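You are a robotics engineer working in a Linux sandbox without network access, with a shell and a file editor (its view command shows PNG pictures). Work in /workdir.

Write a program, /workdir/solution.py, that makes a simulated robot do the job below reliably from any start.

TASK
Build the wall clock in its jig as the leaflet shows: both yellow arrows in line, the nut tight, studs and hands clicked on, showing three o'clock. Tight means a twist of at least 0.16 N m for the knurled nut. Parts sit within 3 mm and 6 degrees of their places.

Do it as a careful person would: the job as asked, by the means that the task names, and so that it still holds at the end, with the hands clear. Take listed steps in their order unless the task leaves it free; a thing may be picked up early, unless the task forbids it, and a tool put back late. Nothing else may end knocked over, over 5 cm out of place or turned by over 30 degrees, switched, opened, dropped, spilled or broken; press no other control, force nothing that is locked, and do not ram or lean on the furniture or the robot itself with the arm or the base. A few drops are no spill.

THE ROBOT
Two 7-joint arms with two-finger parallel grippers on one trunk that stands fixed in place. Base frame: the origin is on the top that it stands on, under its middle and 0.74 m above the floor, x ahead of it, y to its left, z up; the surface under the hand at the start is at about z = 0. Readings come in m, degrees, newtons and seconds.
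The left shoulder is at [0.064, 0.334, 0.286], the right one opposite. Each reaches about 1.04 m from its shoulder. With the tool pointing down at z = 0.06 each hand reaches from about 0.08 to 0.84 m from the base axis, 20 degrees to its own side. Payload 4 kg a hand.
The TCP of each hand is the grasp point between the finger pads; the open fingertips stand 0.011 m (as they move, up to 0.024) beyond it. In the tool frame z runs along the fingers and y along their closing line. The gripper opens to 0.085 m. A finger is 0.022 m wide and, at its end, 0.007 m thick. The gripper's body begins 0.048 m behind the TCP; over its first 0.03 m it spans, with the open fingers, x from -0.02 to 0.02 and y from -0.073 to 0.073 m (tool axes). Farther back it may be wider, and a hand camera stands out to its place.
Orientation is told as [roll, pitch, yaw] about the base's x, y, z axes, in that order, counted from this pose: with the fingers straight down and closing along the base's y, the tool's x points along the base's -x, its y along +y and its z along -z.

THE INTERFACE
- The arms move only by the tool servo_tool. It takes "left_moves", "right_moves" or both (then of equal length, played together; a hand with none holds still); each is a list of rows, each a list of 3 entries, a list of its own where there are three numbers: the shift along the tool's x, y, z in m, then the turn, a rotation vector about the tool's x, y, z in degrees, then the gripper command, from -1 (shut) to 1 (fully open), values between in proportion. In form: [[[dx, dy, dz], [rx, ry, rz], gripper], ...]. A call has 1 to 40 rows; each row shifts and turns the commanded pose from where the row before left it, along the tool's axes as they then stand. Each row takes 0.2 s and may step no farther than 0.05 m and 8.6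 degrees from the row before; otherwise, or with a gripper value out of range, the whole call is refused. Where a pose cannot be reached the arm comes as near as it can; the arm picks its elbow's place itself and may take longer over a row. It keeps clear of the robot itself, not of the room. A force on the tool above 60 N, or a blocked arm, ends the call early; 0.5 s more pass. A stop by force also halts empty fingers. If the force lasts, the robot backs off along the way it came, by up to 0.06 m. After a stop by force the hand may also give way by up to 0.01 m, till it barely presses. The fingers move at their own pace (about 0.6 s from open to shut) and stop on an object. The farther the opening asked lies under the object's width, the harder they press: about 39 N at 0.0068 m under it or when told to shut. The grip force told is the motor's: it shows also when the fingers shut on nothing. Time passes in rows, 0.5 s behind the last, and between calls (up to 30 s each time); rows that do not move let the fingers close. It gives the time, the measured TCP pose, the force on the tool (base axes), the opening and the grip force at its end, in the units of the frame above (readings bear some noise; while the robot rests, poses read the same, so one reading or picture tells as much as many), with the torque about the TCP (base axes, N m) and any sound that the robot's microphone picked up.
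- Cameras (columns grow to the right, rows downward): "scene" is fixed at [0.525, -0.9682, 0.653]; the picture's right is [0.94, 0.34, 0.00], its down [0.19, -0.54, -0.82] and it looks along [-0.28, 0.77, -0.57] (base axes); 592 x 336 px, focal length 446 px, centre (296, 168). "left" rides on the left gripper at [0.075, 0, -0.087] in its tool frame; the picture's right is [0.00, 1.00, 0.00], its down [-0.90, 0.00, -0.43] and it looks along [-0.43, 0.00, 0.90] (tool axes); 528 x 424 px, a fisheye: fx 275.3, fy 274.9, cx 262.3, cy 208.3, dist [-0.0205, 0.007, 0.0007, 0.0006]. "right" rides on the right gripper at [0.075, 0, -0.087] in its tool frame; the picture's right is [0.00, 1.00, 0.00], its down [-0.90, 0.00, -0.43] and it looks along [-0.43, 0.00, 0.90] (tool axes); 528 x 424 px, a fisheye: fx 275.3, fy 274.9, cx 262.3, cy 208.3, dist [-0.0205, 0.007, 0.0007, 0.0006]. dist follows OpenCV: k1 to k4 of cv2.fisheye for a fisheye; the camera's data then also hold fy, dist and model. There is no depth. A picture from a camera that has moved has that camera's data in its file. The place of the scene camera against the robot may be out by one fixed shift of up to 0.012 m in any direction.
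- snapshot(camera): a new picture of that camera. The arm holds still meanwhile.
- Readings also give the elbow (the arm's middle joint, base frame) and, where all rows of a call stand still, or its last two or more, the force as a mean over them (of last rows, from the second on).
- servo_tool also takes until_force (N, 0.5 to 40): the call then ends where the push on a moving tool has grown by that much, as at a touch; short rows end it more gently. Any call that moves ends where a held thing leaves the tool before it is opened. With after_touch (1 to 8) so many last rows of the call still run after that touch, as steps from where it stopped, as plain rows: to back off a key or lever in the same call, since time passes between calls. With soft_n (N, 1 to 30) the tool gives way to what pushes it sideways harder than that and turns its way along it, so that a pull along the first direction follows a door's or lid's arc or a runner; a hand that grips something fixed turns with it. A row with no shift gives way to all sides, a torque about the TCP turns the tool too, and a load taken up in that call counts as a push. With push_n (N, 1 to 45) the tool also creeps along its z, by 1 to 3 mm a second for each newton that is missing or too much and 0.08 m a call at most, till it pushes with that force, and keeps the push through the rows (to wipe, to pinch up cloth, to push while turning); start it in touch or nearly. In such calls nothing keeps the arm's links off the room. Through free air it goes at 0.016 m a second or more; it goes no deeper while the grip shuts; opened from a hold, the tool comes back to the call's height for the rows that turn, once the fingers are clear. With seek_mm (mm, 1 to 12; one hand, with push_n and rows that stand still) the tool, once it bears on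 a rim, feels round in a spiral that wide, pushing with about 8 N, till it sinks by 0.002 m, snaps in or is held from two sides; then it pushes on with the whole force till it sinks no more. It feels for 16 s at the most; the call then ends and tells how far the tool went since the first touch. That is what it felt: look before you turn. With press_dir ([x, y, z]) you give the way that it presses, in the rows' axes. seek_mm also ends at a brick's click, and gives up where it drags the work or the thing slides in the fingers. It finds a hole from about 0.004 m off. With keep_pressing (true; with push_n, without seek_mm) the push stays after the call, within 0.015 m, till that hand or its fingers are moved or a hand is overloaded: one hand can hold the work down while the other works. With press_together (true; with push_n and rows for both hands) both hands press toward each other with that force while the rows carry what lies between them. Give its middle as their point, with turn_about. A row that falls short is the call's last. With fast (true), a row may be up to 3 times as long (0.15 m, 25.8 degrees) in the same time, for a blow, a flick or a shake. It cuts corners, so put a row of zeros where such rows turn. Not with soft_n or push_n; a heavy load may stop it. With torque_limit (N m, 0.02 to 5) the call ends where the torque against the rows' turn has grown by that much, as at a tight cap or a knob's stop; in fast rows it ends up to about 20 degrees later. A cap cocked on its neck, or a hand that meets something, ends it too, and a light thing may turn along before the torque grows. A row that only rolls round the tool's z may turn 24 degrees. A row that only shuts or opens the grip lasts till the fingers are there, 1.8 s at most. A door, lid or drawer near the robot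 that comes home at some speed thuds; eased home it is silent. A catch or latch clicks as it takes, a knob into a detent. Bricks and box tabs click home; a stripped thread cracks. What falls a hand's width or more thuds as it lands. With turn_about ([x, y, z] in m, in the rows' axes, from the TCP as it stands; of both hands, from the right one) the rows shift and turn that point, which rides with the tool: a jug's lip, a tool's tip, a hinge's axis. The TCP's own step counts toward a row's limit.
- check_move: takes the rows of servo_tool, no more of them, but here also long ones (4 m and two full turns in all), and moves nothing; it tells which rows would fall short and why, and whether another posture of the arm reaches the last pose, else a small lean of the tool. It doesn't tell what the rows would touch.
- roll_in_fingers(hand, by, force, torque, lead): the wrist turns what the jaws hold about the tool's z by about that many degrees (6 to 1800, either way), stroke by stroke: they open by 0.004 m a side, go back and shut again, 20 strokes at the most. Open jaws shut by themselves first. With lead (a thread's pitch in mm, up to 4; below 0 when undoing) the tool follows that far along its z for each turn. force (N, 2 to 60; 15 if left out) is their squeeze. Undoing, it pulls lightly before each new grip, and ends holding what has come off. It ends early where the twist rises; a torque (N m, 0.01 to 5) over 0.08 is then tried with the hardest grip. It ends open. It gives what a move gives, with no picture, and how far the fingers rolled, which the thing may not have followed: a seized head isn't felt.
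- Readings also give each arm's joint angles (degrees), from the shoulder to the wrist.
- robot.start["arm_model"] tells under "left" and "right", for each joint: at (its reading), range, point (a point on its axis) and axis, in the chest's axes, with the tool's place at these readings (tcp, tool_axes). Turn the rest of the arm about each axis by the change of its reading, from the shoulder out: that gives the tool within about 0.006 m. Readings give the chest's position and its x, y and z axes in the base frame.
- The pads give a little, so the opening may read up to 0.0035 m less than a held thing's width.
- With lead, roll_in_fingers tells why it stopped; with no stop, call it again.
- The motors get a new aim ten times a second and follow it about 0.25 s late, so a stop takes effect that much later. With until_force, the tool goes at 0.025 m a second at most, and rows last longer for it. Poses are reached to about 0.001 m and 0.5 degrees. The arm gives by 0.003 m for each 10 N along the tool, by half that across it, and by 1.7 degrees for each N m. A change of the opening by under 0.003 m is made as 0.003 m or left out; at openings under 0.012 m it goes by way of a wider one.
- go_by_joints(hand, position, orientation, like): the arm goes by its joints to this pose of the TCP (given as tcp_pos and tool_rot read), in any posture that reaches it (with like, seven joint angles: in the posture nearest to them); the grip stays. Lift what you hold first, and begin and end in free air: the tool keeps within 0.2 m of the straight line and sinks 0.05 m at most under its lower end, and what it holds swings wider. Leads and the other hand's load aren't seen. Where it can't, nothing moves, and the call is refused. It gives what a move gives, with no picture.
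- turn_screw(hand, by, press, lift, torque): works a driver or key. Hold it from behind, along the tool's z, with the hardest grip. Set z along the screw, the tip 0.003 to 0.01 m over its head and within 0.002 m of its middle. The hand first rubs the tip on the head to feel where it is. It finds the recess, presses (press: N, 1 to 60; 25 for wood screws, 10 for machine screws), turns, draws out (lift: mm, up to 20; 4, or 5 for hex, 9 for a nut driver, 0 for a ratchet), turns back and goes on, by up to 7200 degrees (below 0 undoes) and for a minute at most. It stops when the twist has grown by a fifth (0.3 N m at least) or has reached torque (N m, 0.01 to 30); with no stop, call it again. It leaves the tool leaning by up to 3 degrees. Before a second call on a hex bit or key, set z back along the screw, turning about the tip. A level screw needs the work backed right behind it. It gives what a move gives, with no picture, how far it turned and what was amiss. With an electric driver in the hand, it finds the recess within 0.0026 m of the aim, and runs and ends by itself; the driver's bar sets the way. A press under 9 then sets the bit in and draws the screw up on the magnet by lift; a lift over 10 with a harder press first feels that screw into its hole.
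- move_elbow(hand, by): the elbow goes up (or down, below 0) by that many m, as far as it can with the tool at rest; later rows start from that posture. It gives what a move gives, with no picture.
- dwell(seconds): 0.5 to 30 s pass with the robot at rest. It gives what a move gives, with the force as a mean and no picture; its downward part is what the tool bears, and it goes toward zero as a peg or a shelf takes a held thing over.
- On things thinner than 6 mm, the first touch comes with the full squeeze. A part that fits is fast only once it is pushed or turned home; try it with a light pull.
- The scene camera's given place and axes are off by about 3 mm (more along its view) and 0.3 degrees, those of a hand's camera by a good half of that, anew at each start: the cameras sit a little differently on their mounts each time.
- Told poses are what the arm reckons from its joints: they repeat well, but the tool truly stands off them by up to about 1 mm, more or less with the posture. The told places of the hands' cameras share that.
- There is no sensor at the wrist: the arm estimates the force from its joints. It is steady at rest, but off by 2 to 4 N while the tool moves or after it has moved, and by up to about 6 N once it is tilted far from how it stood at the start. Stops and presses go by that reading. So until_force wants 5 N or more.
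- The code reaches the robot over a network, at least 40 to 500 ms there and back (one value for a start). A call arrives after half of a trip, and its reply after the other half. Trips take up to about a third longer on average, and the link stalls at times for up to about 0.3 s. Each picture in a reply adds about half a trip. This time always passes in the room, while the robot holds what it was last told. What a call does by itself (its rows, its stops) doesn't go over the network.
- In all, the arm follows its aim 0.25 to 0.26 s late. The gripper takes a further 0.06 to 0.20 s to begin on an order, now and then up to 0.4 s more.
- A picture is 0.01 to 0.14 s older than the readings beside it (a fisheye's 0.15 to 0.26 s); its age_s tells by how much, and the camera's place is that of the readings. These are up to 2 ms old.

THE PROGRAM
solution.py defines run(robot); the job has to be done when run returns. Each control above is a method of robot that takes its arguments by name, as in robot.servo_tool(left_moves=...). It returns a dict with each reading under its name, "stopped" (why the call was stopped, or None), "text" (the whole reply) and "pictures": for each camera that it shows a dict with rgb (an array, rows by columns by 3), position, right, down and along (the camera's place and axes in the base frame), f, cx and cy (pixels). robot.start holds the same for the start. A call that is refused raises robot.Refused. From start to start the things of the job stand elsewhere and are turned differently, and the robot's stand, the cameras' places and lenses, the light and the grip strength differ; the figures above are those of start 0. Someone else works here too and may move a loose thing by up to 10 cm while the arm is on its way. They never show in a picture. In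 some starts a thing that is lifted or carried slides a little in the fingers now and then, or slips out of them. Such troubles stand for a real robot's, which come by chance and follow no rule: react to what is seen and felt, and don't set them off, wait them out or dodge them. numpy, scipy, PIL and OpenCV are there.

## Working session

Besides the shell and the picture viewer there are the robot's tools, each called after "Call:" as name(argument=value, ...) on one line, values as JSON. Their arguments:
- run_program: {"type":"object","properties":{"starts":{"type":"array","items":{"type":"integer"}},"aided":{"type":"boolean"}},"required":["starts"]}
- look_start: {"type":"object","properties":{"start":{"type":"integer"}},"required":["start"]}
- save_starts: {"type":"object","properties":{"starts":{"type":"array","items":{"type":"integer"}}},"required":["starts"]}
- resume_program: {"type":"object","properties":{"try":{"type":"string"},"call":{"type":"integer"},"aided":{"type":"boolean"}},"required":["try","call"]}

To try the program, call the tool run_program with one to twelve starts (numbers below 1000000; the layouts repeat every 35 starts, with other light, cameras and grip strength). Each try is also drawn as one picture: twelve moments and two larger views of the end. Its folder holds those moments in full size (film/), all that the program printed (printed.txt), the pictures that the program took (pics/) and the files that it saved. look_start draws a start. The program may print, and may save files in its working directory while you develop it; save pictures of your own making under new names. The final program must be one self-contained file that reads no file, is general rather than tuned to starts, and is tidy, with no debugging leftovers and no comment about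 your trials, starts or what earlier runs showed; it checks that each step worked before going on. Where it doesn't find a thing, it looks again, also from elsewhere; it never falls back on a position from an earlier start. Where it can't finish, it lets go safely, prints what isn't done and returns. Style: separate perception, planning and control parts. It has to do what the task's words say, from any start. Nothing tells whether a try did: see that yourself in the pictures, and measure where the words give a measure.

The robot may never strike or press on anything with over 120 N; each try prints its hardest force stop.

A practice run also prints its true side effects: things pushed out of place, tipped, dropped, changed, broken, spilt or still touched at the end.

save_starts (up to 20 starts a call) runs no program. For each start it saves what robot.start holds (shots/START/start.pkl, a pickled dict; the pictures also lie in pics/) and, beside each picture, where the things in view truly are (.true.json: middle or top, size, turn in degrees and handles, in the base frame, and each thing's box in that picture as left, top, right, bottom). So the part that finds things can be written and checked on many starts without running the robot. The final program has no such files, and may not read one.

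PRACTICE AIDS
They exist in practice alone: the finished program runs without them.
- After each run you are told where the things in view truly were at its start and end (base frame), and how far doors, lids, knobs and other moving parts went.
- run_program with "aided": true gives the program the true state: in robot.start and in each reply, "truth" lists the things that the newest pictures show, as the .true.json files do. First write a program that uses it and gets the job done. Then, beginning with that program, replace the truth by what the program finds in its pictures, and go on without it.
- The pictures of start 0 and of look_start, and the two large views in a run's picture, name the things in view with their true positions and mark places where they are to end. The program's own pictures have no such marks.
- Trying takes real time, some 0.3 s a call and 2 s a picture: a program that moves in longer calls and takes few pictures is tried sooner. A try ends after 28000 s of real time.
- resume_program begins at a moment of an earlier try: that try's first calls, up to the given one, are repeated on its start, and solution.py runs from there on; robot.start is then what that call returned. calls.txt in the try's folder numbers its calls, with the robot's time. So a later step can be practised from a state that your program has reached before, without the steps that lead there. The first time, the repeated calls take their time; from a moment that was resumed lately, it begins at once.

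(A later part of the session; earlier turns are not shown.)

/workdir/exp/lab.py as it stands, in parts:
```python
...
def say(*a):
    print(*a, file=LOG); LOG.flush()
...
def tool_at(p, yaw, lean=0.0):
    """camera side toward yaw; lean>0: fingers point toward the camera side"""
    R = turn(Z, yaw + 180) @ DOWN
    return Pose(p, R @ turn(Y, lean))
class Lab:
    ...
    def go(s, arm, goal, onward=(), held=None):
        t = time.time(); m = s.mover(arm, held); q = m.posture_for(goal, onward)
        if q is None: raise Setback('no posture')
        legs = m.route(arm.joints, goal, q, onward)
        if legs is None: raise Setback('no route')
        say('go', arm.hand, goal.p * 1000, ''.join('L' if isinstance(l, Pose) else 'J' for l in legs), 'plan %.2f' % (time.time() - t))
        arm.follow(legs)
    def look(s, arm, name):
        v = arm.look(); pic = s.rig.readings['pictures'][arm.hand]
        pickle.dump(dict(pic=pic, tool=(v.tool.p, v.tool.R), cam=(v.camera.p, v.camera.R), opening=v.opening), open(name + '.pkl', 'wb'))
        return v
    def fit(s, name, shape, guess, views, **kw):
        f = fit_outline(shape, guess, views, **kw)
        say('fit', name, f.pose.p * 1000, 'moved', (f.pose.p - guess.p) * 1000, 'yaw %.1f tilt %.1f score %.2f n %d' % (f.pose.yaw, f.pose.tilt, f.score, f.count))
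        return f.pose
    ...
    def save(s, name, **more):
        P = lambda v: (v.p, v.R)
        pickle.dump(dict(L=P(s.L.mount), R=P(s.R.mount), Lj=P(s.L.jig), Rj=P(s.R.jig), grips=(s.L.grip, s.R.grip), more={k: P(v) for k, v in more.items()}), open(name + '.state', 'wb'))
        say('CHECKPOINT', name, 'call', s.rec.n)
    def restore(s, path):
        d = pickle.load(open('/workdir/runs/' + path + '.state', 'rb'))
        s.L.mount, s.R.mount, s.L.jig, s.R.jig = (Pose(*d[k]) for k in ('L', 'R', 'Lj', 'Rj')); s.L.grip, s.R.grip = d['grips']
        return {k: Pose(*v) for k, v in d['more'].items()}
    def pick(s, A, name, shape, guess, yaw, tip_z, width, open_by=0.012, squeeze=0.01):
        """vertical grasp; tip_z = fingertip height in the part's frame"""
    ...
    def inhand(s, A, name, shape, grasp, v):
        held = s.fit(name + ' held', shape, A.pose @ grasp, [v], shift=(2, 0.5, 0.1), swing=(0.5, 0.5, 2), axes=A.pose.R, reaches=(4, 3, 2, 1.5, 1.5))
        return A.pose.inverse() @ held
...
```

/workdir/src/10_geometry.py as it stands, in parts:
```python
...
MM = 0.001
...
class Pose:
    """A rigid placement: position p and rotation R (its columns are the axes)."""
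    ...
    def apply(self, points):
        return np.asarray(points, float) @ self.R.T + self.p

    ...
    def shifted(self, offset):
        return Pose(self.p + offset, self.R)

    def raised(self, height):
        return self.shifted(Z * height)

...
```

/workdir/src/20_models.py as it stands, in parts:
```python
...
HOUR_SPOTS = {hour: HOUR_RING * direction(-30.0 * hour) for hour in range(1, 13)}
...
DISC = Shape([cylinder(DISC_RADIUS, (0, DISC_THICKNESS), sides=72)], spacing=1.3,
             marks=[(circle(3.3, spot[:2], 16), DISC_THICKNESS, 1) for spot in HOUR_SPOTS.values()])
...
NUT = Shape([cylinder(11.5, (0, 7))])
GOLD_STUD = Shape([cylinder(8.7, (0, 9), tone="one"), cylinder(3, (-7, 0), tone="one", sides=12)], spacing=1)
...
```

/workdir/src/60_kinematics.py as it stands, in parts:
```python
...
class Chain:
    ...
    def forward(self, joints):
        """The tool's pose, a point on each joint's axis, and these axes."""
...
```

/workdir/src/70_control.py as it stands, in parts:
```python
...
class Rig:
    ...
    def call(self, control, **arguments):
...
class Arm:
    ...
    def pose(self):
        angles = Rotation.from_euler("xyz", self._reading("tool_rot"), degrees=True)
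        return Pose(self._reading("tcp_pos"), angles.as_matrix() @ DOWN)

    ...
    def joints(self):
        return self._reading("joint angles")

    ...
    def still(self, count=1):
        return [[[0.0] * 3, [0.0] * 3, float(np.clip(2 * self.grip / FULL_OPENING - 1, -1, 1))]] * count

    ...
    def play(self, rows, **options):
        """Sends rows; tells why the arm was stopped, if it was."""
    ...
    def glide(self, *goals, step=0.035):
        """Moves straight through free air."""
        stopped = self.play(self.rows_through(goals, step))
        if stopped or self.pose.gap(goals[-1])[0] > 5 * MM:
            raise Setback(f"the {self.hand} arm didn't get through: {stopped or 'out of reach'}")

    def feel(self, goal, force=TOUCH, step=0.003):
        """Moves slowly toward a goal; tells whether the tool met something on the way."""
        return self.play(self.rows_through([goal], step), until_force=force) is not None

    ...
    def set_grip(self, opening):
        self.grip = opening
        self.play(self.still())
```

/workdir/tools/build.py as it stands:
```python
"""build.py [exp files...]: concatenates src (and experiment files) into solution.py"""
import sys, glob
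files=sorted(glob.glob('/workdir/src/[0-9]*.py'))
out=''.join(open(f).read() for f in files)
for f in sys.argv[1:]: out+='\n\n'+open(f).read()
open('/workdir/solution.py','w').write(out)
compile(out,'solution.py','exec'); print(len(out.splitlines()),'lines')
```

View /workdir/v/a.png

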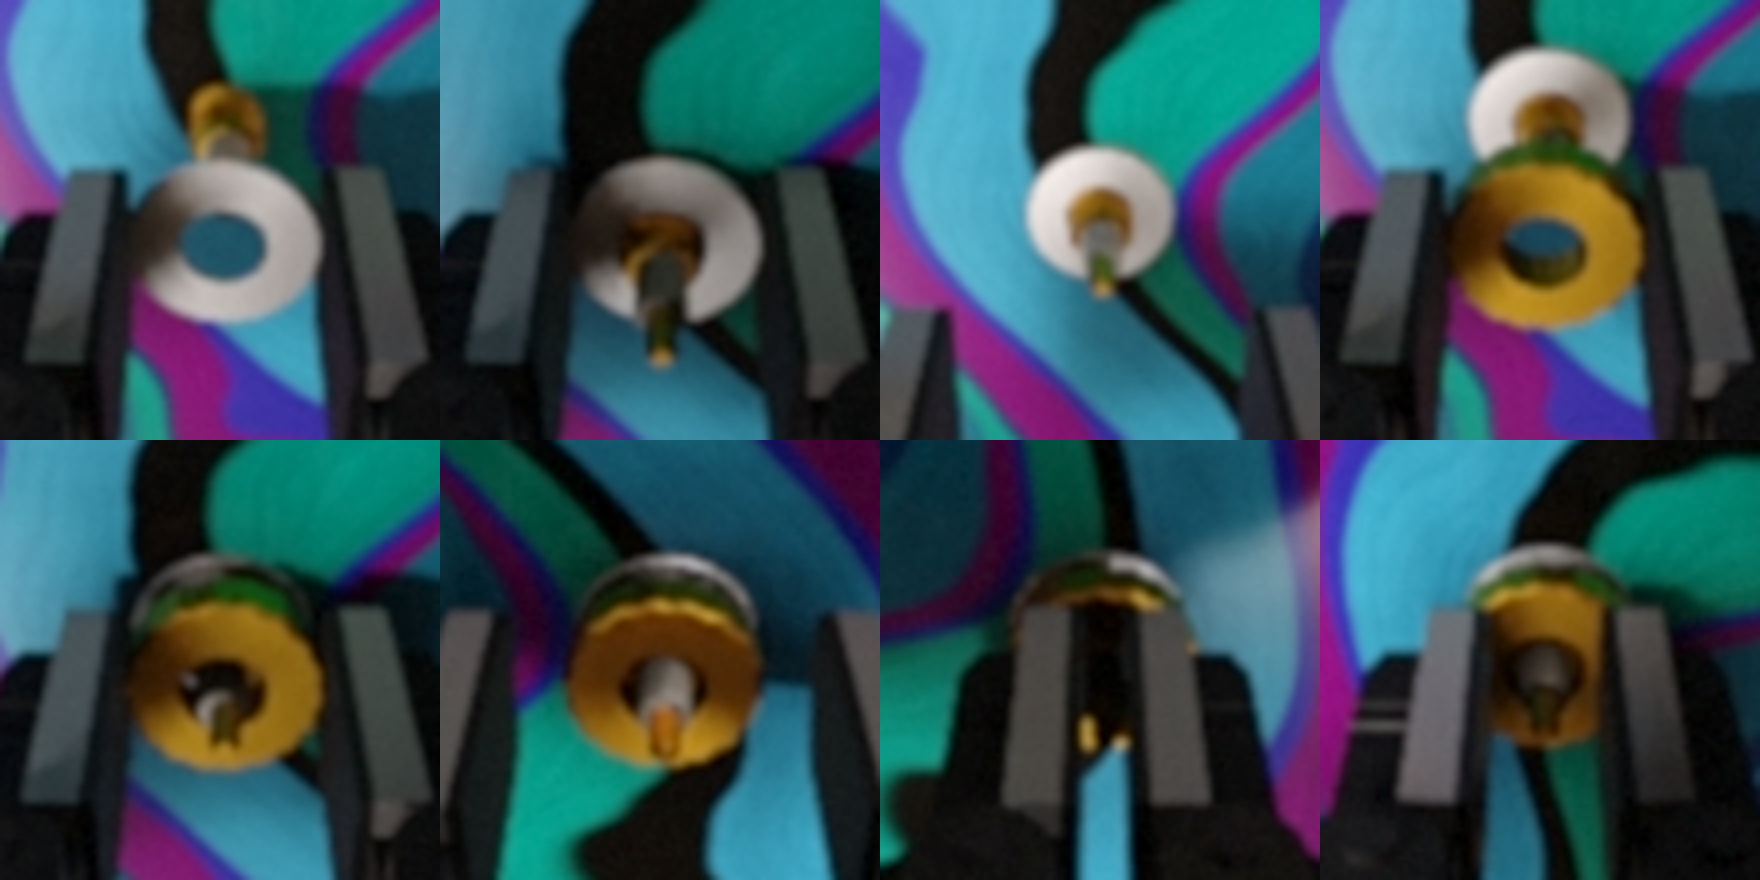

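```bash
cd /workdir; cat > exp/a7.py <<'EOF'
def run(robot):
    b = Lab(robot); L, R = b.L, b.R
    st = b.restore('014_start0/nuton'); D = st['D']; b.fix['disc'] = (DISC, D)
    def spin(deg, sink=0.0, **kw):
        n = int(abs(deg) / 23.5) + 1
        return R.play([[[0, 0, sink / n], [0, 0, deg / n], R.still()[0][2]]] * n, **kw)
    def see(name):
        v = b.look(R, name); d = b.fit('disc', DISC, D, [v], shift=(3, 3, 0.1), swing=(.1, .1, 5))
        b.fit('nut', NUT, Pose(d.p * [1, 1, 0] + Z * 0.070), [v], shift=(.3, .3, 4)); return d
    try:
        say('q', R.joints, R.chain.senses)
        s = 1.0 if R.chain.forward(R.joints)[2][6] @ R.pose.axis > 0 else -1.0
        spin(160 - s * R.joints[6]); see('n0')
        for i in range(8):
            R.set_grip(0.033); spin(-160 - s * R.joints[6])
            D = see(f'n{i+1}')
            R.glide(tool_at(D.p * [1, 1, 0] + Z * (0.0675 + 0.024), R.pose.yaw)); R.set_grip(0.021)
            stop = spin(160 - s * R.joints[6], torque_limit=0.12)
            say('STROKE', i, stop, R.joints[6])
            b.rig.call('dwell', seconds=0.5)
            if stop and i > 3: break
        R.set_grip(0.033); D = see('nlast'); b.save('nutdown', D=D)
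    except Setback as e:
        say('SETBACK', e)
EOF
python3 tools/build.py exp/lab.py exp/a7.py; python3 tools/fake.py 0 013_start0 014_start0; tail -5 /tmp/dry/log.txt | cut -c1-200; tail -8 runs/014_start0/calls.txt | cut -c1-150
```

```text
1010 lines
q [  87.   42.   76.  125.  -52.   57. -176.] [ 1.  1. -1.  1. -1.  1. -1.]
167 270.2 s servo_tool
168 270.4 s snapshot
169 318.9 s roll_in_fingers
170 319.1 s snapshot
171 353.6 s roll_in_fingers
172 353.7 s snapshot
173 402.8 s roll_in_fingers
174 402.9 s snapshotTraceback (most recent call last):
  File "/workdir/tools/fake.py", line 37, in <module>
    ns['run'](f)
    ~~~~~~~~~^^^
  File "solution.py", line 999, in run
    spin(160 - s * R.joints[6]); see('n0')
    ~~~~^^^^^^^^^^^^^^^^^^^^^^^
  File "solution.py", line 992, in spin
    return R.play([[[0, 0, sink / n], [0, 0, deg / n], R.still()[0][2]]] * n, **kw)
           ~~~~~~^^^^^^^^^^^^^^^^^^^^^^^^^^^^^^^^^^^^^^^^^^^^^^^^^^^^^^^^^^^^^^^^^^
  File "solution.py", line 836, in play
    stopped = self.rig.call("servo_tool", **moves, **options)["stopped"]
              ~~~~~~~~~~~~~^^^^^^^^^^^^^^^^^^^^^^^^^^^^^^^^^^
  File "solution.py", line 770, in call
    reply = getattr(self.robot, control)(**arguments)
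  File "solution.py", line 891, in f
    t = time.time(); rep = getattr(s.r, name)(**kw); s.n += 1
                           ~~~~~~~~~~~~~~~~~~^^^^^^
  File "/workdir/tools/fake.py", line 21, in servo_tool
    assert np.linalg.norm(d)<=0.05 and np.linalg.norm(r)<=8.6 and len(rows)<=40
           ^^^^^^^^^^^^^^^^^^^^^^^^^^^^^^^^^^^^^^^^^^^^^^^^^^^^^^^^^^^^^^^^^^^^
AssertionError
```

```bash
cd /workdir; sed -i 's/np.linalg.norm(r)<=8.6 and/np.linalg.norm(r)<=(24 if r[0]==r[1]==0 else 8.6) and/' tools/fake.py; grep -E '^  #(40|43|45|47|49) ' runs/014_start0/log.txt | sed -E 's/.*(q=\[[^]]*\]).*/\1/'; python3 tools/fake.py 0 013_start0 014_start0; tail -3 /tmp/dry/log.txt | cut -c1-200
```

```text
q=[ 30  20  -8 123   5  37  93]
q=[ 31  23  -8 125   6  33  92]
q=[ 56  24  24 125 -17  35 -64]
q=[ 54  24  22 124 -15  36 -37]
q=[  87   42   76  125  -52   57 -176]
fit disc [ 324.48 -131.7    52.15] moved [ 0.25  0.51 -0.02] yaw 42.2 tilt 0.0 score 0.11 n 358
fit nut [ 324.48 -131.7    69.86] moved [ 0.   -0.   -0.14] yaw -0.0 tilt 0.0 score 0.05 n 58
CHECKPOINT nutdown call 60
```

Call:
resume_program(try="runs/014_start0", call=168, aided=true)

```text
start 0: the program ran to its end; ended at 321 s after 39 calls; force stops 0; side effects: none; picture: runs/015_start0/film.png
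truly, at the start (base frame, m): clock movement middle [0.059, -0.157, 0.026], turned -17.0 degrees; rubber washer middle [0.356, -0.302, 0.019], turned -45.0 degrees; poured disc middle [0.214, 0.066, 0.057], turned -20.0 degrees; steel washer middle [0.392, -0.339, 0.019], turned -45.0 degrees; knurled nut middle [0.467, -0.342, 0.012], turned 41.0 degrees; hour hand middle [0.408, -0.296, 0.022], turned -51.0 degrees; minute hand middle [0.471, -0.287, 0.018], turned -135.0 degrees; gold hour stud middle [0.26, -0.408, 0.008], turned -149.0 degrees; white hour stud middle [0.216, -0.215, 0.006], turned -86.0 degrees; white hour stud middle [0.629, -0.381, 0.006], turned 169.0 degrees; gold hour stud middle [0.204, -0.339, 0.008], turned 172.0 degrees; white hour stud middle [0.434, -0.006, 0.006], turned 36.0 degrees; white hour stud middle [0.321, -0.37, 0.006], turned -72.0 degrees; gold hour stud middle [0.687, -0.23, 0.008], turned -142.0 degrees; white hour stud middle [0.691, -0.112, 0.006], turned 11.0 degrees; white hour stud middle [0.574, -0.308, 0.006], turned -75.0 degrees
truly, at the end (base frame, m): clock movement middle [0.329, -0.122, 0.066], turned -45.0 degrees; poured disc middle [0.323, -0.129, 0.059], turned -44.0 degrees; steel washer middle [0.323, -0.128, 0.067], turned -40.0 degrees; knurled nut middle [0.323, -0.129, 0.075], turned -165.0 degrees; hour hand middle [0.408, -0.296, 0.022], turned -51.0 degrees; minute hand middle [0.471, -0.287, 0.018], turned -135.0 degrees; gold hour stud middle [0.26, -0.408, 0.008], turned -149.0 degrees; white hour stud middle [0.216, -0.215, 0.006], turned -86.0 degrees; white hour stud middle [0.629, -0.381, 0.006], turned 169.0 degrees; gold hour stud middle [0.204, -0.339, 0.008], turned 172.0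 degrees; white hour stud middle [0.434, -0.006, 0.006], turned 36.0 degrees; white hour stud middle [0.321, -0.37, 0.006], turned -72.0 degrees; gold hour stud middle [0.687, -0.23, 0.008], turned -142.0 degrees; white hour stud middle [0.691, -0.112, 0.006], turned 11.0 degrees; white hour stud middle [0.574, -0.308, 0.006], turned -75.0 degrees; gold hour stud middle [0.316, -0.467, 0.008], turned 51.0 degrees
```

```bash
cd /workdir; grep -v snapshot runs/015_start0/log.txt | sed -E "s/(left|right) joints allow a turn about the tool's z of: \[[^]]*\]( \| )?//g; s/ +/ /g" | grep -v -E '^ TEXT ?$' | cut -c1-330 | head -70
```

```text
q [ 30.9 23.1 -8. 124.6 5.8 32.6 91.9] [ 1. 1. -1. 1. -1. 1. -1.]
 #1 servo_tool {} t=274.6 r n=11 p=[ 323.5 -128.6 99.3] r=[-0.3, 0.1, 63.0] F=[2.2, -2.2, 0.0] M=[0.13, -0.02, -0.34] w=0.024 g=18.2 q=[ 89 47 81 126 -56 60 -93] 
fit disc [ 323.38 -129.21 52.37] moved [-0.39 -0.55 0.09] yaw 45.7 tilt 0.2 score 0.72 n 380
fit nut [ 323.57 -129.36 67.67] moved [ 0.19 -0.15 -2.33] yaw 4.6 tilt 0.0 score 0.52 n 52
 #3 servo_tool {} t=275.9 r n=1 p=[ 322.9 -128.8 99.2] r=[-0.3, 0.1, 63.2] F=[0.1, -1.7, 0.1] M=[0.04, -0.03, -0.3] w=0.0327 g=0.1 q=[ 89 47 81 126 -56 60 -92] 
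 #4 servo_tool {} t=279.6 r n=11 p=[ 324.2 -129.1 99.9] r=[0.1, 0.0, -44.4] F=[0.4, -2.1, 1.8] M=[0.26, 0.16, -0.15] w=0.0327 g=0.1 q=[-10 48 -74 123 58 57 39] 
fit disc [ 323.16 -128.64 52.24] moved [-0.61 0.02 -0.04] yaw 45.7 tilt 0.1 score 0.78 n 367
fit nut [ 323.59 -128.37 72.62] moved [0.43 0.27 2.62] yaw 2.1 tilt 0.0 score 0.73 n 58
 #6 servo_tool {} t=280.8 r n=1 p=[ 321.8 -129. 91.1] r=[-0.1, -0.1, -44.2] F=[-0.4, -2.7, 0.3] M=[0.37, 0.14, 0.0] w=0.0327 g=0.0 q=[ -9 48 -73 124 59 56 37] 
 #7 servo_tool {} t=281.9 r n=1 p=[ 322.5 -128.2 91.1] r=[0.1, -0.1, -44.2] F=[2.2, -1.3, -0.5] M=[0.24, 0.15, -0.03] w=0.0231 g=17.9 q=[ -9 48 -73 124 59 56 37] 
 #8 servo_tool {'torque_limit': 0.12} t=286.5 r n=9 p=[ 323.5 -129. 91.1] r=[-0.2, 0.2, 118.4] F=[3.0, -1.2, 2.3] M=[0.2, 0.09, 0.07] w=0.0231 g=17.8 q=[ 85 40 70 127 -52 50 -43] 
STROKE 0 None -43.2
 #9 dwell {'seconds': 0.5} t=287.6 
 #10 servo_tool {} t=288.7 r n=1 p=[ 322.1 -128.2 91.3] r=[0.4, 0.2, 118.4] F=[0.5, -1.3, 0.7] M=[0.09, 0.19, 0.09] w=0.0333 g=0.1 q=[ 85 40 70 127 -51 51 -44] 
 #11 servo_tool {} t=291.8 r n=9 p=[ 322.8 -128.6 90.9] r=[-0.2, 0.0, -37.9] F=[-0.7, -2.3, 0.9] M=[0.28, 0.0, -0.01] w=0.0333 g=0.0 q=[-10 50 -74 124 60 58 43] 
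fit disc [ 322.26 -128.84 52.23] moved [-0.89 -0.2 -0.01] yaw 45.1 tilt 0.1 score 0.76 n 359
fit nut [ 322.63 -128.53 72.33] moved [0.36 0.31 2.33] yaw 3.7 tilt 0.0 score 0.70 n 58
 #13 servo_tool {} t=292.9 r n=1 p=[ 321.6 -129.2 91. ] r=[-0.1, 0.0, -37.8] F=[-0.1, -1.9, 0.5] M=[0.17, 0.11, -0.01] w=0.0333 g=0.1 q=[-10 49 -74 124 60 58 43] 
 #14 servo_tool {} t=294.0 r n=1 p=[ 322.4 -128.4 91.4] r=[0.1, -0.1, -37.8] F=[3.4, -2.0, 0.9] M=[0.28, 0.25, -0.03] w=0.0237 g=16.8 q=[-10 49 -74 124 60 58 43] 
 #15 servo_tool {'torque_limit': 0.12} t=295.5 r n=9 p=[ 323.4 -128. 90.8] r=[-0.2, 0.1, -92.9] F=[1.8, -3.9, 0.5] M=[0.5, 0.11, -0.08] w=0.0231 g=16.2 q=[ 9 30 -37 124 30 36 19] stopped in row 4 (right hand): the torque grew by the amount asked; the commanded pose is now the measured one
 TEXT stopped in row 4 (right hand): the torque grew by the amount asked; the commanded pose is now the measured one
STROKE 1 stopped in row 4 (right hand): the torque grew by the amount asked; the commanded pose is now the measured one 18.7
 #16 dwell {'seconds': 0.5} t=296.7 
 #17 servo_tool {} t=297.7 r n=1 p=[ 323.5 -127.9 90.7] r=[-0.4, 0.0, -92.9] F=[0.4, -2.8, 0.4] M=[0.5, 0.09, -0.1] w=0.0333 g=0.1 q=[ 9 30 -38 124 30 36 19] 
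 #18 servo_tool {} t=300.6 r n=7 p=[ 323.4 -128.3 90.7] r=[0.4, 0.0, 48.5] F=[-1.2, -4.3, 1.1] M=[0.38, -0.06, -0.04] w=0.0333 g=0.1 q=[-12 59 -84 124 66 68 123] 
fit disc [ 322.37 -128.95 52.26] moved [ 0.11 -0.11 0.03] yaw 45.1 tilt 0.1 score 0.81 n 360
fit nut [ 322.3 -128.93 70.57] moved [-0.07 0.03 0.57] yaw 2.1 tilt 0.0 score 0.33 n 58
 #20 servo_tool {} t=301.7 r n=1 p=[ 322.4 -128.1 91.6] r=[-0.1, 0.2, 48.5] F=[-0.9, -3.0, 0.5] M=[0.26, -0.01, -0.13] w=0.0333 g=0.0 q=[-11 58 -84 124 66 69 123] 
 #21 servo_tool {} t=302.8 r n=1 p=[ 322.9 -128.5 91.6] r=[-0.3, -0.2, 48.4] F=[1.8, -3.2, 0.5] M=[0.26, -0.09, -0.13] w=0.024 g=17.5 q=[-11 58 -84 124 66 68 122] 
 #22 servo_tool {'torque_limit': 0.12} t=303.9 r n=13 p=[ 322.9 -128.8 91.2] r=[-0.3, -0.1, 31.1] F=[1.4, -3.8, 2.1] M=[0.2, 0.27, -0.03] w=0.0237 g=17.6 q=[ -9 49 -74 124 60 58 111] stopped in row 2 (right hand): the torque grew by the amount asked; the commanded pose is now the measured one
 TEXT stopped in row 2 (right hand): the torque grew by the amount asked; the commanded pose is now the measured one
STROKE 2 stopped in row 2 (right hand): the torque grew by the amount asked; the commanded pose is now the measured one 111.4
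 #23 dwell {'seconds': 0.5} t=305.1 
 #24 servo_tool {} t=306.1 r n=1 p=[ 322.9 -128.7 91.2] r=[-0.3, -0.1, 31.1] F=[1.2, -3.3, 2.0] M=[0.16, 0.3, 0.01] w=0.0327 g=0.1 q=[ -9 49 -74 124 60 58 112] 
 #25 servo_tool {} t=307.4 r n=3 p=[ 322.7 -128.8 91.7] r=[-0.2, -0.1, 79.6] F=[1.4, -0.9, 0.6] M=[-0.13, 0.28, -0.08] w=0.0327 g=0.1 q=[ -9 78 -102 124 74 92 143] 
fit disc [ 322.17 -128.48 52.16] moved [-0.2 0.47 -0.1 ] yaw 45.3 tilt 0.1 score 0.76 n 359
fit nut [ 322.47 -128.46 72.31] moved [0.29 0.03 2.31] yaw 1.9 tilt 0.0 score 0.57 n 58
 #27 servo_tool {} t=308.6 r n=1 p=[ 322.7 -127.8 91.4] r=[0.0, 0.4, 79.6] F=[1.5, -1.6, 0.6] M=[-0.07, 0.34, -0.17] w=0.0327 g=0.1 q=[ -9 78 -101 124 73 93 143] 
 #28 servo_tool {} t=310.0 r n=1 p=[ 323.1 -127.9 91.4] r=[-0.1, 0.3, 79.5] F=[4.1, -0.4, 0.4] M=[-0.17, 0.26, -0.1] w=0.0237 g=17.5 q=[ -9 78 -101 124 73 93 143] 
 #29 servo_tool {'torque_limit': 0.12} t=311.2 r n=13 p=[ 323.4 -127.8 91. ] r=[-0.3, 0.2, 57.1] F=[2.6, -2.9, 2.9] M=[0.22, 0.29, -0.13] w=0.0237 g=17.2 q=[-11 66 -91 124 70 78 126] stopped in row 2 (right hand): the torque grew by the amount asked; the commanded pose is now the measured one
 TEXT stopped in row 2 (right hand): the torque grew by the amount asked; the commanded pose is now the measured one
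STROKE 3 stopped in row 2 (right hand): the torque grew by the amount asked; the commanded pose is now the measured one 126.5
 #30 dwell {'seconds': 0.5} t=312.4 
 #31 servo_tool {} t=313.5 r n=1 p=[ 323.3 -127.8 91. ] r=[-0.3, 0.3, 57.2] F=[1.2, -2.3, 1.6] M=[0.24, 0.25, -0.12] w=0.0327 g=0.1 q=[-11 66 -91 124 70 78 126] 
 #32 servo_tool {} t=314.6 r n=2 p=[ 323. -127.8 91.5] r=[-0.1, 0.6, 90.8] F=[0.1, -1.2, 0.9] M=[0.17, -0.13, -0.09] w=0.0327 g=0.0 q=[ -9 78 -101 124 73 93 154] 
fit disc [ 322.25 -128.88 52.22] moved [ 0.07 -0.39 0.05] yaw 45.6 tilt 0.1 score 0.75 n 356
fit nut [ 322.57 -128.88 72.08] moved [ 0.33 -0. 2.08] yaw -3.5 tilt 0.0 score 0.47 n 58
 #34 servo_tool {} t=315.8 r n=1 p=[ 322.7 -129.3 90.8] r=[0.0, -0.1, 90.6] F=[0.6, -2.6, 1.2] M=[0.37, 0.05, -0.06] w=0.0327 g=0.0 q=[ -10 78 -102 124 74 92 155] 
 #35 servo_tool {} t=317.0 r n=1 p=[ 322.9 -128.9 91.1] r=[0.0, -0.1, 90.7] F=[1.1, -1.9, 1.2] M=[0.29, 0.14, -0.11] w=0.0237 g=17.5 q=[ -10 78 -102 124 74 92 155] 
 #36 servo_tool {'torque_limit': 0.12} t=318.3 r n=14 p=[ 323. -128.8 91. ] r=[-0.3, -0.2, 68.0] F=[2.3, -2.6, 0.9] M=[0.39, 0.09, -0.05] w=0.0237 g=17.2 q=[-11 66 -91 124 70 78 137] stopped in row 2 (right hand): the torque grew by the amount asked; the commanded pose is now the measured one
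 TEXT stopped in row 2 (right hand): the torque grew by the amount asked; the commanded pose is now the measured one
STROKE 4 stopped in row 2 (right hand): the torque grew by the amount asked; the commanded pose is now the measured one 137.3
 #37 dwell {'seconds': 0.5} t=319.4 
 #38 servo_tool {} t=320.7 r n=1 p=[ 322.8 -128.7 90.9] r=[-0.3, -0.2, 68.2] F=[0.4, -2.6, 0.6] M=[0.3, 0.04, -0.01] w=0.0327 g=0.1 q=[-11 66 -91 124 70 78 137] 
fit disc [ 322.27 -128.55 52.22] moved [0.03 0.33 0. ] yaw 45.7 tilt 0.1 score 0.76 n 359
fit nut [ 322.44 -128.68 71.19] moved [ 0.16 -0.13 1.19] yaw -3.5 tilt 0.0 score 0.30 n 58
CHECKPOINT nutdown call 39
```

```bash
cd /workdir; cat > exp/a7.py <<'EOF'
def run(robot):
    b = Lab(robot); L, R = b.L, b.R
    st = b.restore('014_start0/nuton'); D = st['D']; b.fix['disc'] = (DISC, D)
    def see(name):
        v = b.look(R, name); d = b.fit('disc', DISC, D, [v], shift=(3, 3, 0.1), swing=(.1, .1, 5), reaches=(8, 5, 3, 2, 1.5, 1.5))
        b.fit('nut', NUT, Pose(d.p * [1, 1, 0] + Z * 0.070), [v], shift=(.3, .3, 4)); return d
    try:
        for i in range(9):
            rep = b.rig.call('roll_in_fingers', hand='right', by=180 if i == 0 else 360, force=15, torque=0.25, lead=1.0)
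            R.grip = R.opening; D = see(f'n{i}')
            R.glide(tool_at(D.p * [1, 1, 0] + Z * (0.0675 + 0.024), R.pose.yaw))
            if i == 3: b.save('nutmid', D=D)
            if rep['stopped']: break
        b.save('nutdown', D=D)
        b.rig.call('roll_in_fingers', hand='right', by=180, force=15, torque=0.25, lead=1.0); D = see('again')
        R.glide(tool_at(D.p * [1, 1, 0] + Z * (0.0675 + 0.024), R.pose.yaw))
        b.rig.call('roll_in_fingers', hand='right', by=180, force=15, torque=0.5, lead=1.0); D = see('again2')
        R.glide(tool_at(D.p * [1, 1, 0] + Z * (0.0675 + 0.024), R.pose.yaw))
        R.set_grip(0.0)
        for i in range(8):
            R.play([[[0, 0, 0], [0, 0, 8], -1]]); b.rig.call('dwell', seconds=0.5)
        see('again3')
    except Setback as e:
        say('SETBACK', e)
EOF
python3 tools/build.py exp/lab.py exp/a7.py; cat > tools/lq.sh <<'EOF'
#!/bin/bash
# lq.sh run [from-call] [width]: short log with joints
awk -v from="${2:-0}" '/^  #/{split($1,a,"#"); on=(a[2]+0>=from)} on||from==0{print}' /workdir/runs/$1/log.txt | grep -v 'snapshot' | sed -E "s/(left|right) joints allow a turn about the tool's z of: \[[^]]*\]( \| )?//g; s/stopped in row ([0-9]+) \((left|right) hand\): the force on the tool changed by as much as was asked; the commanded pose now lies on the row's line, as far along as the tool got/STOP\1/g; s/servo_tool //; s/ +/ /g" | grep -v -E '^ TEXT ?(STOP[0-9]*)?$' | cut -c1-${3:-330}
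EOF
chmod +x tools/lq.sh
```

```text
1010 lines
```

Call:
resume_program(try="runs/014_start0", call=168, aided=true)

```text
start 0: the program ran to its end; ended at 526 s after 45 calls; force stops 0; side effects: pc nut is still touched; picture: runs/016_start0/film.png
truly, at the start (base frame, m): clock movement middle [0.059, -0.157, 0.026], turned -17.0 degrees; rubber washer middle [0.356, -0.302, 0.019], turned -45.0 degrees; poured disc middle [0.214, 0.066, 0.057], turned -20.0 degrees; steel washer middle [0.392, -0.339, 0.019], turned -45.0 degrees; knurled nut middle [0.467, -0.342, 0.012], turned 41.0 degrees; hour hand middle [0.408, -0.296, 0.022], turned -51.0 degrees; minute hand middle [0.471, -0.287, 0.018], turned -135.0 degrees; gold hour stud middle [0.26, -0.408, 0.008], turned -149.0 degrees; white hour stud middle [0.216, -0.215, 0.006], turned -86.0 degrees; white hour stud middle [0.629, -0.381, 0.006], turned 169.0 degrees; gold hour stud middle [0.204, -0.339, 0.008], turned 172.0 degrees; white hour stud middle [0.434, -0.006, 0.006], turned 36.0 degrees; white hour stud middle [0.321, -0.37, 0.006], turned -72.0 degrees; gold hour stud middle [0.687, -0.23, 0.008], turned -142.0 degrees; white hour stud middle [0.691, -0.112, 0.006], turned 11.0 degrees; white hour stud middle [0.574, -0.308, 0.006], turned -75.0 degrees
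truly, at the end (base frame, m): clock movement middle [0.33, -0.123, 0.066], turned -46.0 degrees; poured disc middle [0.323, -0.129, 0.059], turned -47.0 degrees; steel washer middle [0.323, -0.129, 0.067], turned -43.0 degrees; knurled nut middle [0.324, -0.129, 0.071], turned 8.0 degrees; hour hand middle [0.408, -0.296, 0.022], turned -51.0 degrees; minute hand middle [0.471, -0.287, 0.018], turned -135.0 degrees; gold hour stud middle [0.26, -0.408, 0.008], turned -149.0 degrees; white hour stud middle [0.216, -0.215, 0.006], turned -86.0 degrees; white hour stud middle [0.629, -0.381, 0.006], turned 169.0 degrees; gold hour stud middle [0.204, -0.339, 0.008], turned 172.0 degrees; white hour stud middle [0.321, -0.37, 0.006], turned -72.0 degrees; gold hour stud middle [0.687, -0.23, 0.008], turned -142.0 degrees; white hour stud middle [0.691, -0.112, 0.006], turned 11.0 degrees; white hour stud middle [0.574, -0.308, 0.006], turned -75.0 degrees; gold hour stud middle [0.316, -0.467, 0.008], turned 51.0 degrees; white hour stud middle [0.161, -0.206, 0.006], turned -15.0 degrees
```

```bash
cd /workdir; tools/lq.sh 016_start0 0 300 | grep -v dwell
```

```text
 #1 roll_in_fingers {'by': 180, 'force': 15, 'torque': 0.25, 'lead': 1.0} t=279.9 r n=0 p=[ 322.9 -129. 98.6] r=[0.2, 0.0, 135.3] F=[0.4, -3.2, -1.0] M=[0.19, 0.08, -0.27] w=0.0357 g=0.0 q=[ 57 24 25 125 -18 34 -63] 
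 TEXT fingers rolled: 180.0 | strokes: 2
fit disc [ 323.22 -129.23 52.22] moved [-0.55 -0.57 -0.06] yaw 45.8 tilt 0.0 score 0.82 n 365
fit nut [ 323.54 -129.06 70.13] moved [0.32 0.17 0.13] yaw -1.3 tilt 0.0 score 0.40 n 58
 #3 {} t=281.0 r n=1 p=[ 323.6 -129.7 91.1] r=[0.3, 0.0, 135.3] F=[0.7, -2.2, -0.6] M=[0.04, 0.44, -0.1] w=0.0357 g=0.0 q=[ 56 25 24 126 -18 33 -62] 
 #4 roll_in_fingers {'by': 360, 'force': 15, 'torque': 0.25, 'lead': 1.0} t=312.6 r n=0 p=[ 324.2 -129.1 91.3] r=[-0.2, 0.3, 135.1] F=[2.3, -1.8, 0.3] M=[0.06, 0.34, -0.14] w=0.0357 g=0.0 q=[ 58 25 28 126 -21 33 -60] 
 TEXT fingers rolled: 360.0 | strokes: 4
fit disc [ 323.77 -129.66 52.25] moved [ 0.55 -0.43 0.03] yaw 45.0 tilt 0.1 score 0.81 n 356
fit nut [ 324.11 -129.34 71.93] moved [0.34 0.32 1.93] yaw 0.1 tilt 0.0 score 0.53 n 58
 #6 {} t=313.7 r n=1 p=[ 323.1 -129.7 91.1] r=[-0.2, 0.3, 135.1] F=[2.6, -0.9, 0.5] M=[-0.1, 0.38, -0.09] w=0.0357 g=0.1 q=[ 58 25 28 126 -21 33 -60] 
 #7 roll_in_fingers {'by': 360, 'force': 15, 'torque': 0.25, 'lead': 1.0} t=345.5 r n=0 p=[ 324.6 -130.1 91. ] r=[0.2, -0.1, 135.0] F=[0.8, -1.7, -0.8] M=[-0.07, 0.05, -0.18] w=0.0357 g=0.1 q=[ 57 25 26 126 -20 33 -60] 
 TEXT fingers rolled: 360.0 | strokes: 4
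fit disc [ 323.78 -130.1 52.24] moved [ 0.01 -0.44 -0.01] yaw 45.1 tilt 0.1 score 0.80 n 355
fit nut [ 324.18 -129.74 71.25] moved [0.41 0.36 1.25] yaw -0.5 tilt 0.0 score 0.60 n 58
 #9 {} t=346.7 r n=1 p=[ 323.5 -130.5 92. ] r=[0.1, -0.1, 135.0] F=[0.6, -1.8, -0.6] M=[-0.06, 0.06, -0.22] w=0.0357 g=0.1 q=[ 57 25 27 126 -20 33 -60] 
 #10 roll_in_fingers {'by': 360, 'force': 15, 'torque': 0.25, 'lead': 1.0} t=378.5 r n=0 p=[ 324.1 -129. 91.9] r=[0.3, -0.2, 135.0] F=[0.3, -1.1, -0.6] M=[-0.06, -0.03, 0.04] w=0.0357 g=0.1 q=[ 58 25 27 126 -21 34 -60] 
 TEXT fingers rolled: 360.0 | strokes: 4
fit disc [ 323.94 -129.6 52.19] moved [ 0.17 0.5 -0.05] yaw 44.5 tilt 0.2 score 0.82 n 356
fit nut [ 324.15 -129.39 69.75] moved [ 0.21 0.22 -0.25] yaw -0.1 tilt 0.0 score 0.75 n 58
 #12 {} t=379.6 r n=1 p=[ 323.8 -129.2 90.8] r=[-0.1, 0.0, 135.0] F=[0.4, -1.2, -0.1] M=[-0.06, -0.06, -0.02] w=0.0357 g=0.0 q=[ 58 25 27 126 -21 33 -60] 
CHECKPOINT nutmid call 12
 #13 roll_in_fingers {'by': 360, 'force': 15, 'torque': 0.25, 'lead': 1.0} t=411.5 r n=0 p=[ 324.2 -129.2 91.4] r=[-0.1, -0.2, 134.6] F=[0.7, -1.2, -0.5] M=[0.07, -0.03, -0.24] w=0.0357 g=0.0 q=[ 58 25 28 126 -22 33 -59] 
 TEXT fingers rolled: 360.0 | strokes: 4
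fit disc [ 324.14 -129.89 52.09] moved [ 0.2 -0.29 -0.11] yaw 44.1 tilt 0.2 score 0.81 n 357
fit nut [ 324.23 -129.47 68.77] moved [ 0.09 0.42 -1.23] yaw -1.0 tilt 0.0 score 0.63 n 58
 #15 {} t=412.6 r n=1 p=[ 324.5 -130. 91.5] r=[-0.1, -0.3, 134.6] F=[1.1, -1.0, -1.3] M=[0.07, 0.07, -0.19] w=0.0357 g=0.0 q=[ 58 25 28 126 -22 33 -59] 
 #16 roll_in_fingers {'by': 360, 'force': 15, 'torque': 0.25, 'lead': 1.0} t=444.4 r n=0 p=[ 324.6 -130. 91.4] r=[-0.7, -0.1, 134.6] F=[-0.2, -2.2, 0.4] M=[0.15, 0.02, -0.02] w=0.0357 g=0.1 q=[ 58 25 28 127 -22 32 -59] 
 TEXT fingers rolled: 360.0 | strokes: 4
fit disc [ 324.18 -130.02 52.11] moved [ 0.05 -0.13 0.02] yaw 44.0 tilt 0.2 score 0.81 n 356
fit nut [ 324.28 -129.63 68.17] moved [ 0.1 0.4 -1.83] yaw -1.0 tilt 0.0 score 0.59 n 58
 #18 {} t=445.5 r n=1 p=[ 323.8 -130.1 91.5] r=[0.0, 0.1, 134.6] F=[0.5, -2.0, -0.3] M=[0.09, 0.11, 0.01] w=0.0357 g=0.1 q=[ 59 25 29 126 -22 33 -60] 
 #19 roll_in_fingers {'by': 360, 'force': 15, 'torque': 0.25, 'lead': 1.0} t=472.5 r n=0 p=[ 325. -128.9 91. ] r=[0.0, -0.4, 175.4] F=[1.6, -2.3, -1.0] M=[0.17, 0.2, 0.02] w=0.0357 g=0.1 q=[ 48 24 15 125 -12 32 -29] the twist at the wrist rose to the torque asked for
 TEXT fingers rolled: 188.0 | strokes: 4 | stopped: the twist at the wrist rose to the torque asked for
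fit disc [ 324.14 -129.22 51.96] moved [-0.05 0.8 -0.15] yaw 44.1 tilt 0.2 score 0.79 n 351
fit nut [ 324.13 -129.05 67.12] moved [-0. 0.17 -2.88] yaw -2.7 tilt 0.0 score 0.62 n 58
 #21 {} t=473.6 r n=1 p=[ 325. -128.9 91. ] r=[0.0, -0.4, 175.4] F=[1.7, -2.2, -1.1] M=[0.15, 0.23, 0.0] w=0.0357 g=0.1 q=[ 48 24 15 125 -12 32 -29] 
CHECKPOINT nutdown call 21
 #22 roll_in_fingers {'by': 180, 'force': 15, 'torque': 0.25, 'lead': 1.0} t=485.3 r n=0 p=[ 325.3 -129.1 92.1] r=[0.1, -0.2, 152.1] F=[-1.8, -1.0, 0.1] M=[-0.03, -0.19, -0.06] w=0.0363 g=0.1 q=[ 53 25 21 126 -16 33 -48] the twist at the wrist rose to the torque asked for
 TEXT fingers rolled: 12.0 | strokes: 2 | stopped: the twist at the wrist rose to the torque asked for
fit disc [ 324.34 -129.18 51.97] moved [0.21 0.05 0.01] yaw 44.2 tilt 0.2 score 0.82 n 351
fit nut [ 324.39 -128.8 67.55] moved [ 0.05 0.38 -2.45] yaw -0.1 tilt 0.0 score 0.64 n 58
 #24 {} t=486.4 r n=1 p=[ 324.2 -129.2 92.1] r=[0.1, -0.2, 152.1] F=[-1.5, -0.9, 0.2] M=[-0.03, -0.08, -0.06] w=0.0363 g=0.0 q=[ 53 24 21 126 -16 33 -48] 
 #25 roll_in_fingers {'by': 180, 'force': 15, 'torque': 0.5, 'lead': 1.0} t=507.4 r n=0 p=[ 325.1 -129.2 91.4] r=[-0.2, 0.1, 152.5] F=[-0.3, -0.9, 1.6] M=[-0.09, 0.09, -0.07] w=0.0357 g=0.0 q=[ 52 24 19 126 -15 32 -49] 
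 TEXT fingers rolled: 180.0 | strokes: 3
fit disc [ 323.99 -129.16 51.93] moved [-0.36 0.02 -0.04] yaw 43.5 tilt 0.2 score 0.82 n 352
fit nut [ 324.06 -128.68 67.4 ] moved [ 0.07 0.48 -2.6 ] yaw 0.4 tilt 0.0 score 0.60 n 58
 #27 {} t=508.5 r n=1 p=[ 324.3 -129.6 91.4] r=[-0.2, 0.1, 152.5] F=[0.1, -1.0, 1.8] M=[-0.07, 0.15, -0.13] w=0.0357 g=0.1 q=[ 52 24 19 126 -15 32 -49] 
 #28 {} t=509.6 r n=1 p=[ 324.5 -129.3 91.8] r=[0.0, -0.2, 152.5] F=[1.4, -1.1, 1.3] M=[0.0, -0.08, -0.14] w=0.0237 g=38.5 q=[ 51 24 19 126 -15 32 -49] 
 #29 {} t=510.4 r n=1 p=[ 323.6 -128.4 91.8] r=[-0.1, -0.3, 144.7] F=[1.1, 0.5, 1.6] M=[0.26, 0.24, 0.04] w=0.0231 g=38.7 q=[ 53 24 21 126 -17 32 -55] 
 #31 {} t=512.5 r n=1 p=[ 324.4 -129. 91.9] r=[-0.2, 0.0, 137.3] F=[0.7, -0.6, 0.5] M=[0.46, -0.01, 0.25] w=0.0237 g=38.4 q=[ 55 25 23 126 -18 32 -61] 
 #33 {} t=514.5 r n=1 p=[ 324.5 -128.8 91.9] r=[0.0, -0.2, 129.0] F=[0.4, 2.6, 0.5] M=[0.06, -0.2, -0.07] w=0.024 g=38.6 q=[ 56 25 26 126 -20 33 -67] 
 #35 {} t=516.5 r n=1 p=[ 324.3 -128.7 92. ] r=[-0.2, 0.2, 120.5] F=[1.7, 1.4, -0.4] M=[0.16, -0.04, -0.06] w=0.0237 g=39.2 q=[ 59 25 28 126 -21 33 -74] 
 #37 {} t=518.6 r n=1 p=[ 324.5 -128.7 92.1] r=[0.0, 0.1, 113.0] F=[1.5, 1.2, 1.0] M=[-0.01, 0.17, 0.25] w=0.0231 g=38.7 q=[ 60 26 30 126 -23 34 -80] 
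 #39 {} t=520.7 r n=1 p=[ 324.5 -128.8 92.1] r=[-0.1, 0.1, 105.1] F=[2.0, 0.5, 0.8] M=[0.05, -0.11, 0.21] w=0.0237 g=38.6 q=[ 62 26 32 126 -24 34 -86] 
 #41 {} t=522.7 r n=1 p=[ 324.6 -128.9 92.2] r=[-0.2, 0.1, 96.7] F=[3.2, 0.3, 1.1] M=[0.0, -0.05, 0.05] w=0.024 g=39.3 q=[ 64 26 35 126 -26 34 -93] 
 #43 {} t=524.7 r n=1 p=[ 324.7 -129.4 92.2] r=[0.0, 0.1, 88.6] F=[1.4, -1.2, 0.1] M=[0.37, -0.21, 0.02] w=0.0237 g=38.4 q=[ 65 27 37 126 -28 35 -99] 
fit disc [ 324.36 -129.21 52. ] moved [ 0.37 -0.06 0.07] yaw 43.4 tilt 0.2 score 0.78 n 362
fit nut [ 324.46 -129.08 68.49] moved [ 0.11 0.13 -1.51] yaw 2.1 tilt 0.0 score 0.49 n 38
```

```bash
cd /workdir
cat > exp/a8.py <<'EOF'
def run(robot):
    b = Lab(robot); L, R = b.L, b.R
    st = b.restore('016_start0/nutdown'); D = st['D']; b.fix['disc'] = (DISC, D)
    def press(f, depth=0.012):
        R.feel(R.pose.raised(-depth), f, step=0.001); b.rig.call('dwell', seconds=0.5)
        say('   F', R.force, 'head underside above disc', ((R.pose @ grasp).p - hole) * 1000)
    try:
        R.glide(R.pose.raised(0.06))
        for k, (spot, hour) in enumerate((((0.316, -0.467), 3), ((0.687, -0.23), 12))):
            grasp = b.pick(R, f'gold{k}', GOLD_STUD, Pose([*spot, 0.007]), 135, 0.001, 0.0174, squeeze=0.003)
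            hole = D.apply(np.r_[HOUR_SPOTS[hour][:2], 14] * MM)
            T = tool_at(hole + Z * 0.055, 135); b.go(R, T); v = b.look(R, f'goldover{k}')
            grasp = b.inhand(R, 'gold', GOLD_STUD, grasp, v)
            D = b.fit('disc', DISC, D, [v], shift=(3, 3, 0.1), swing=(.1, .1, 3), screens=[(GOLD_STUD, R.pose @ grasp)])
            hole = D.apply(np.r_[HOUR_SPOTS[hour][:2], 14] * MM)
            def over(z, off=(0, 0, 0)): return T.shifted(hole + Z * z + np.array(off) * MM - (T @ grasp).p)
            for off in (((2.0, 0, 0), (0, -1.2, 0), (0, 0, 0)) if k == 0 else ((0, 0, 0),)):
                R.glide(over(0.010, off)); press(6); b.look(R, f'goldtry{k}{off[0]}{off[1]}')
                if off != (0, 0, 0): R.glide(over(0.012, off))
            if k == 0:
                for f in (5, 5, 5, 8): press(f, 0.006)
                b.look(R, 'goldpressed'); R.feel(R.pose.raised(0.012), 15, step=0.001); b.look(R, 'goldpulled')
                R.set_grip(0.03); R.glide(R.pose.raised(0.04)); b.look(R, 'goldin0')
            else:
                R.set_grip(0.03); R.glide(R.pose.raised(0.03)); v = b.look(R, 'goldloose')
                b.fit('loose', GOLD_STUD, Pose(hole + Z * 0.002), [v], shift=(1, 1, 3), swing=(5, 5, 1))
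                R.set_grip(0.0); R.glide(tool_at(hole + Z * (0.024 + 0.018), 135))
                for f in (6, 5, 5, 8): press(f)
                R.glide(R.pose.raised(0.03)); R.set_grip(0.03); v = b.look(R, 'goldin1')
                b.fit('in', GOLD_STUD, Pose(hole + Z * 0.002), [v], shift=(1, 1, 3), swing=(5, 5, 1))
        b.save('gold', D=D)
    except Setback as e:
        say('SETBACK', e)
EOF
python3 tools/build.py exp/lab.py exp/a8.py; python3 tools/fake.py 0 014_start0 016_start0; tail -3 /tmp/dry/log.txt | cut -c1-200
```

```text
1019 lines
  #69 snapshot {'camera': 'right'} t=76.4 
fit in [377.27 -76.34  67.89] moved [-0.04  0.01 -0.26] yaw -0.0 tilt 0.1 score 0.04 n 66
CHECKPOINT gold call 69
```

Call:
resume_program(try="runs/016_start0", call=189, aided=true)

```text
start 0: the program ran to its end; ended at 561 s after 69 calls; force stops 0; side effects: none; picture: runs/017_start0/film.png
truly, at the start (base frame, m): clock movement middle [0.059, -0.157, 0.026], turned -17.0 degrees; rubber washer middle [0.356, -0.302, 0.019], turned -45.0 degrees; poured disc middle [0.214, 0.066, 0.057], turned -20.0 degrees; steel washer middle [0.392, -0.339, 0.019], turned -45.0 degrees; knurled nut middle [0.467, -0.342, 0.012], turned 41.0 degrees; hour hand middle [0.408, -0.296, 0.022], turned -51.0 degrees; minute hand middle [0.471, -0.287, 0.018], turned -135.0 degrees; gold hour stud middle [0.26, -0.408, 0.008], turned -149.0 degrees; white hour stud middle [0.216, -0.215, 0.006], turned -86.0 degrees; white hour stud middle [0.629, -0.381, 0.006], turned 169.0 degrees; gold hour stud middle [0.204, -0.339, 0.008], turned 172.0 degrees; white hour stud middle [0.434, -0.006, 0.006], turned 36.0 degrees; white hour stud middle [0.321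, -0.37, 0.006], turned -72.0 degrees; gold hour stud middle [0.687, -0.23, 0.008], turned -142.0 degrees; white hour stud middle [0.691, -0.112, 0.006], turned 11.0 degrees; white hour stud middle [0.574, -0.308, 0.006], turned -75.0 degrees
truly, at the end (base frame, m): clock movement middle [0.331, -0.122, 0.066], turned -45.0 degrees; poured disc middle [0.324, -0.129, 0.059], turned -46.0 degrees; knurled nut middle [0.324, -0.129, 0.071], turned 22.0 degrees; hour hand middle [0.408, -0.296, 0.022], turned -51.0 degrees; minute hand middle [0.471, -0.287, 0.018], turned -135.0 degrees; gold hour stud middle [0.26, -0.408, 0.008], turned -149.0 degrees; white hour stud middle [0.629, -0.381, 0.006], turned 169.0 degrees; gold hour stud middle [0.204, -0.339, 0.008], turned 172.0 degrees; white hour stud middle [0.434, -0.006, 0.006], turned 36.0 degrees; white hour stud middle [0.321, -0.37, 0.006], turned -72.0 degrees; gold hour stud middle [0.376, -0.089, 0.075], turned 135.0 degrees; white hour stud middle [0.691, -0.112, 0.006], turned 11.0 degrees; white hour stud middle [0.574, -0.308, 0.006], turned -75.0 degrees; gold hour stud middle [0.379, -0.186, 0.073], turned 49.0 degrees; white hour stud middle [0.204, -0.048, 0.006], turned -15.0 degrees; white hour stud middle [0.161, -0.206, 0.006], turned -15.0 degrees
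```

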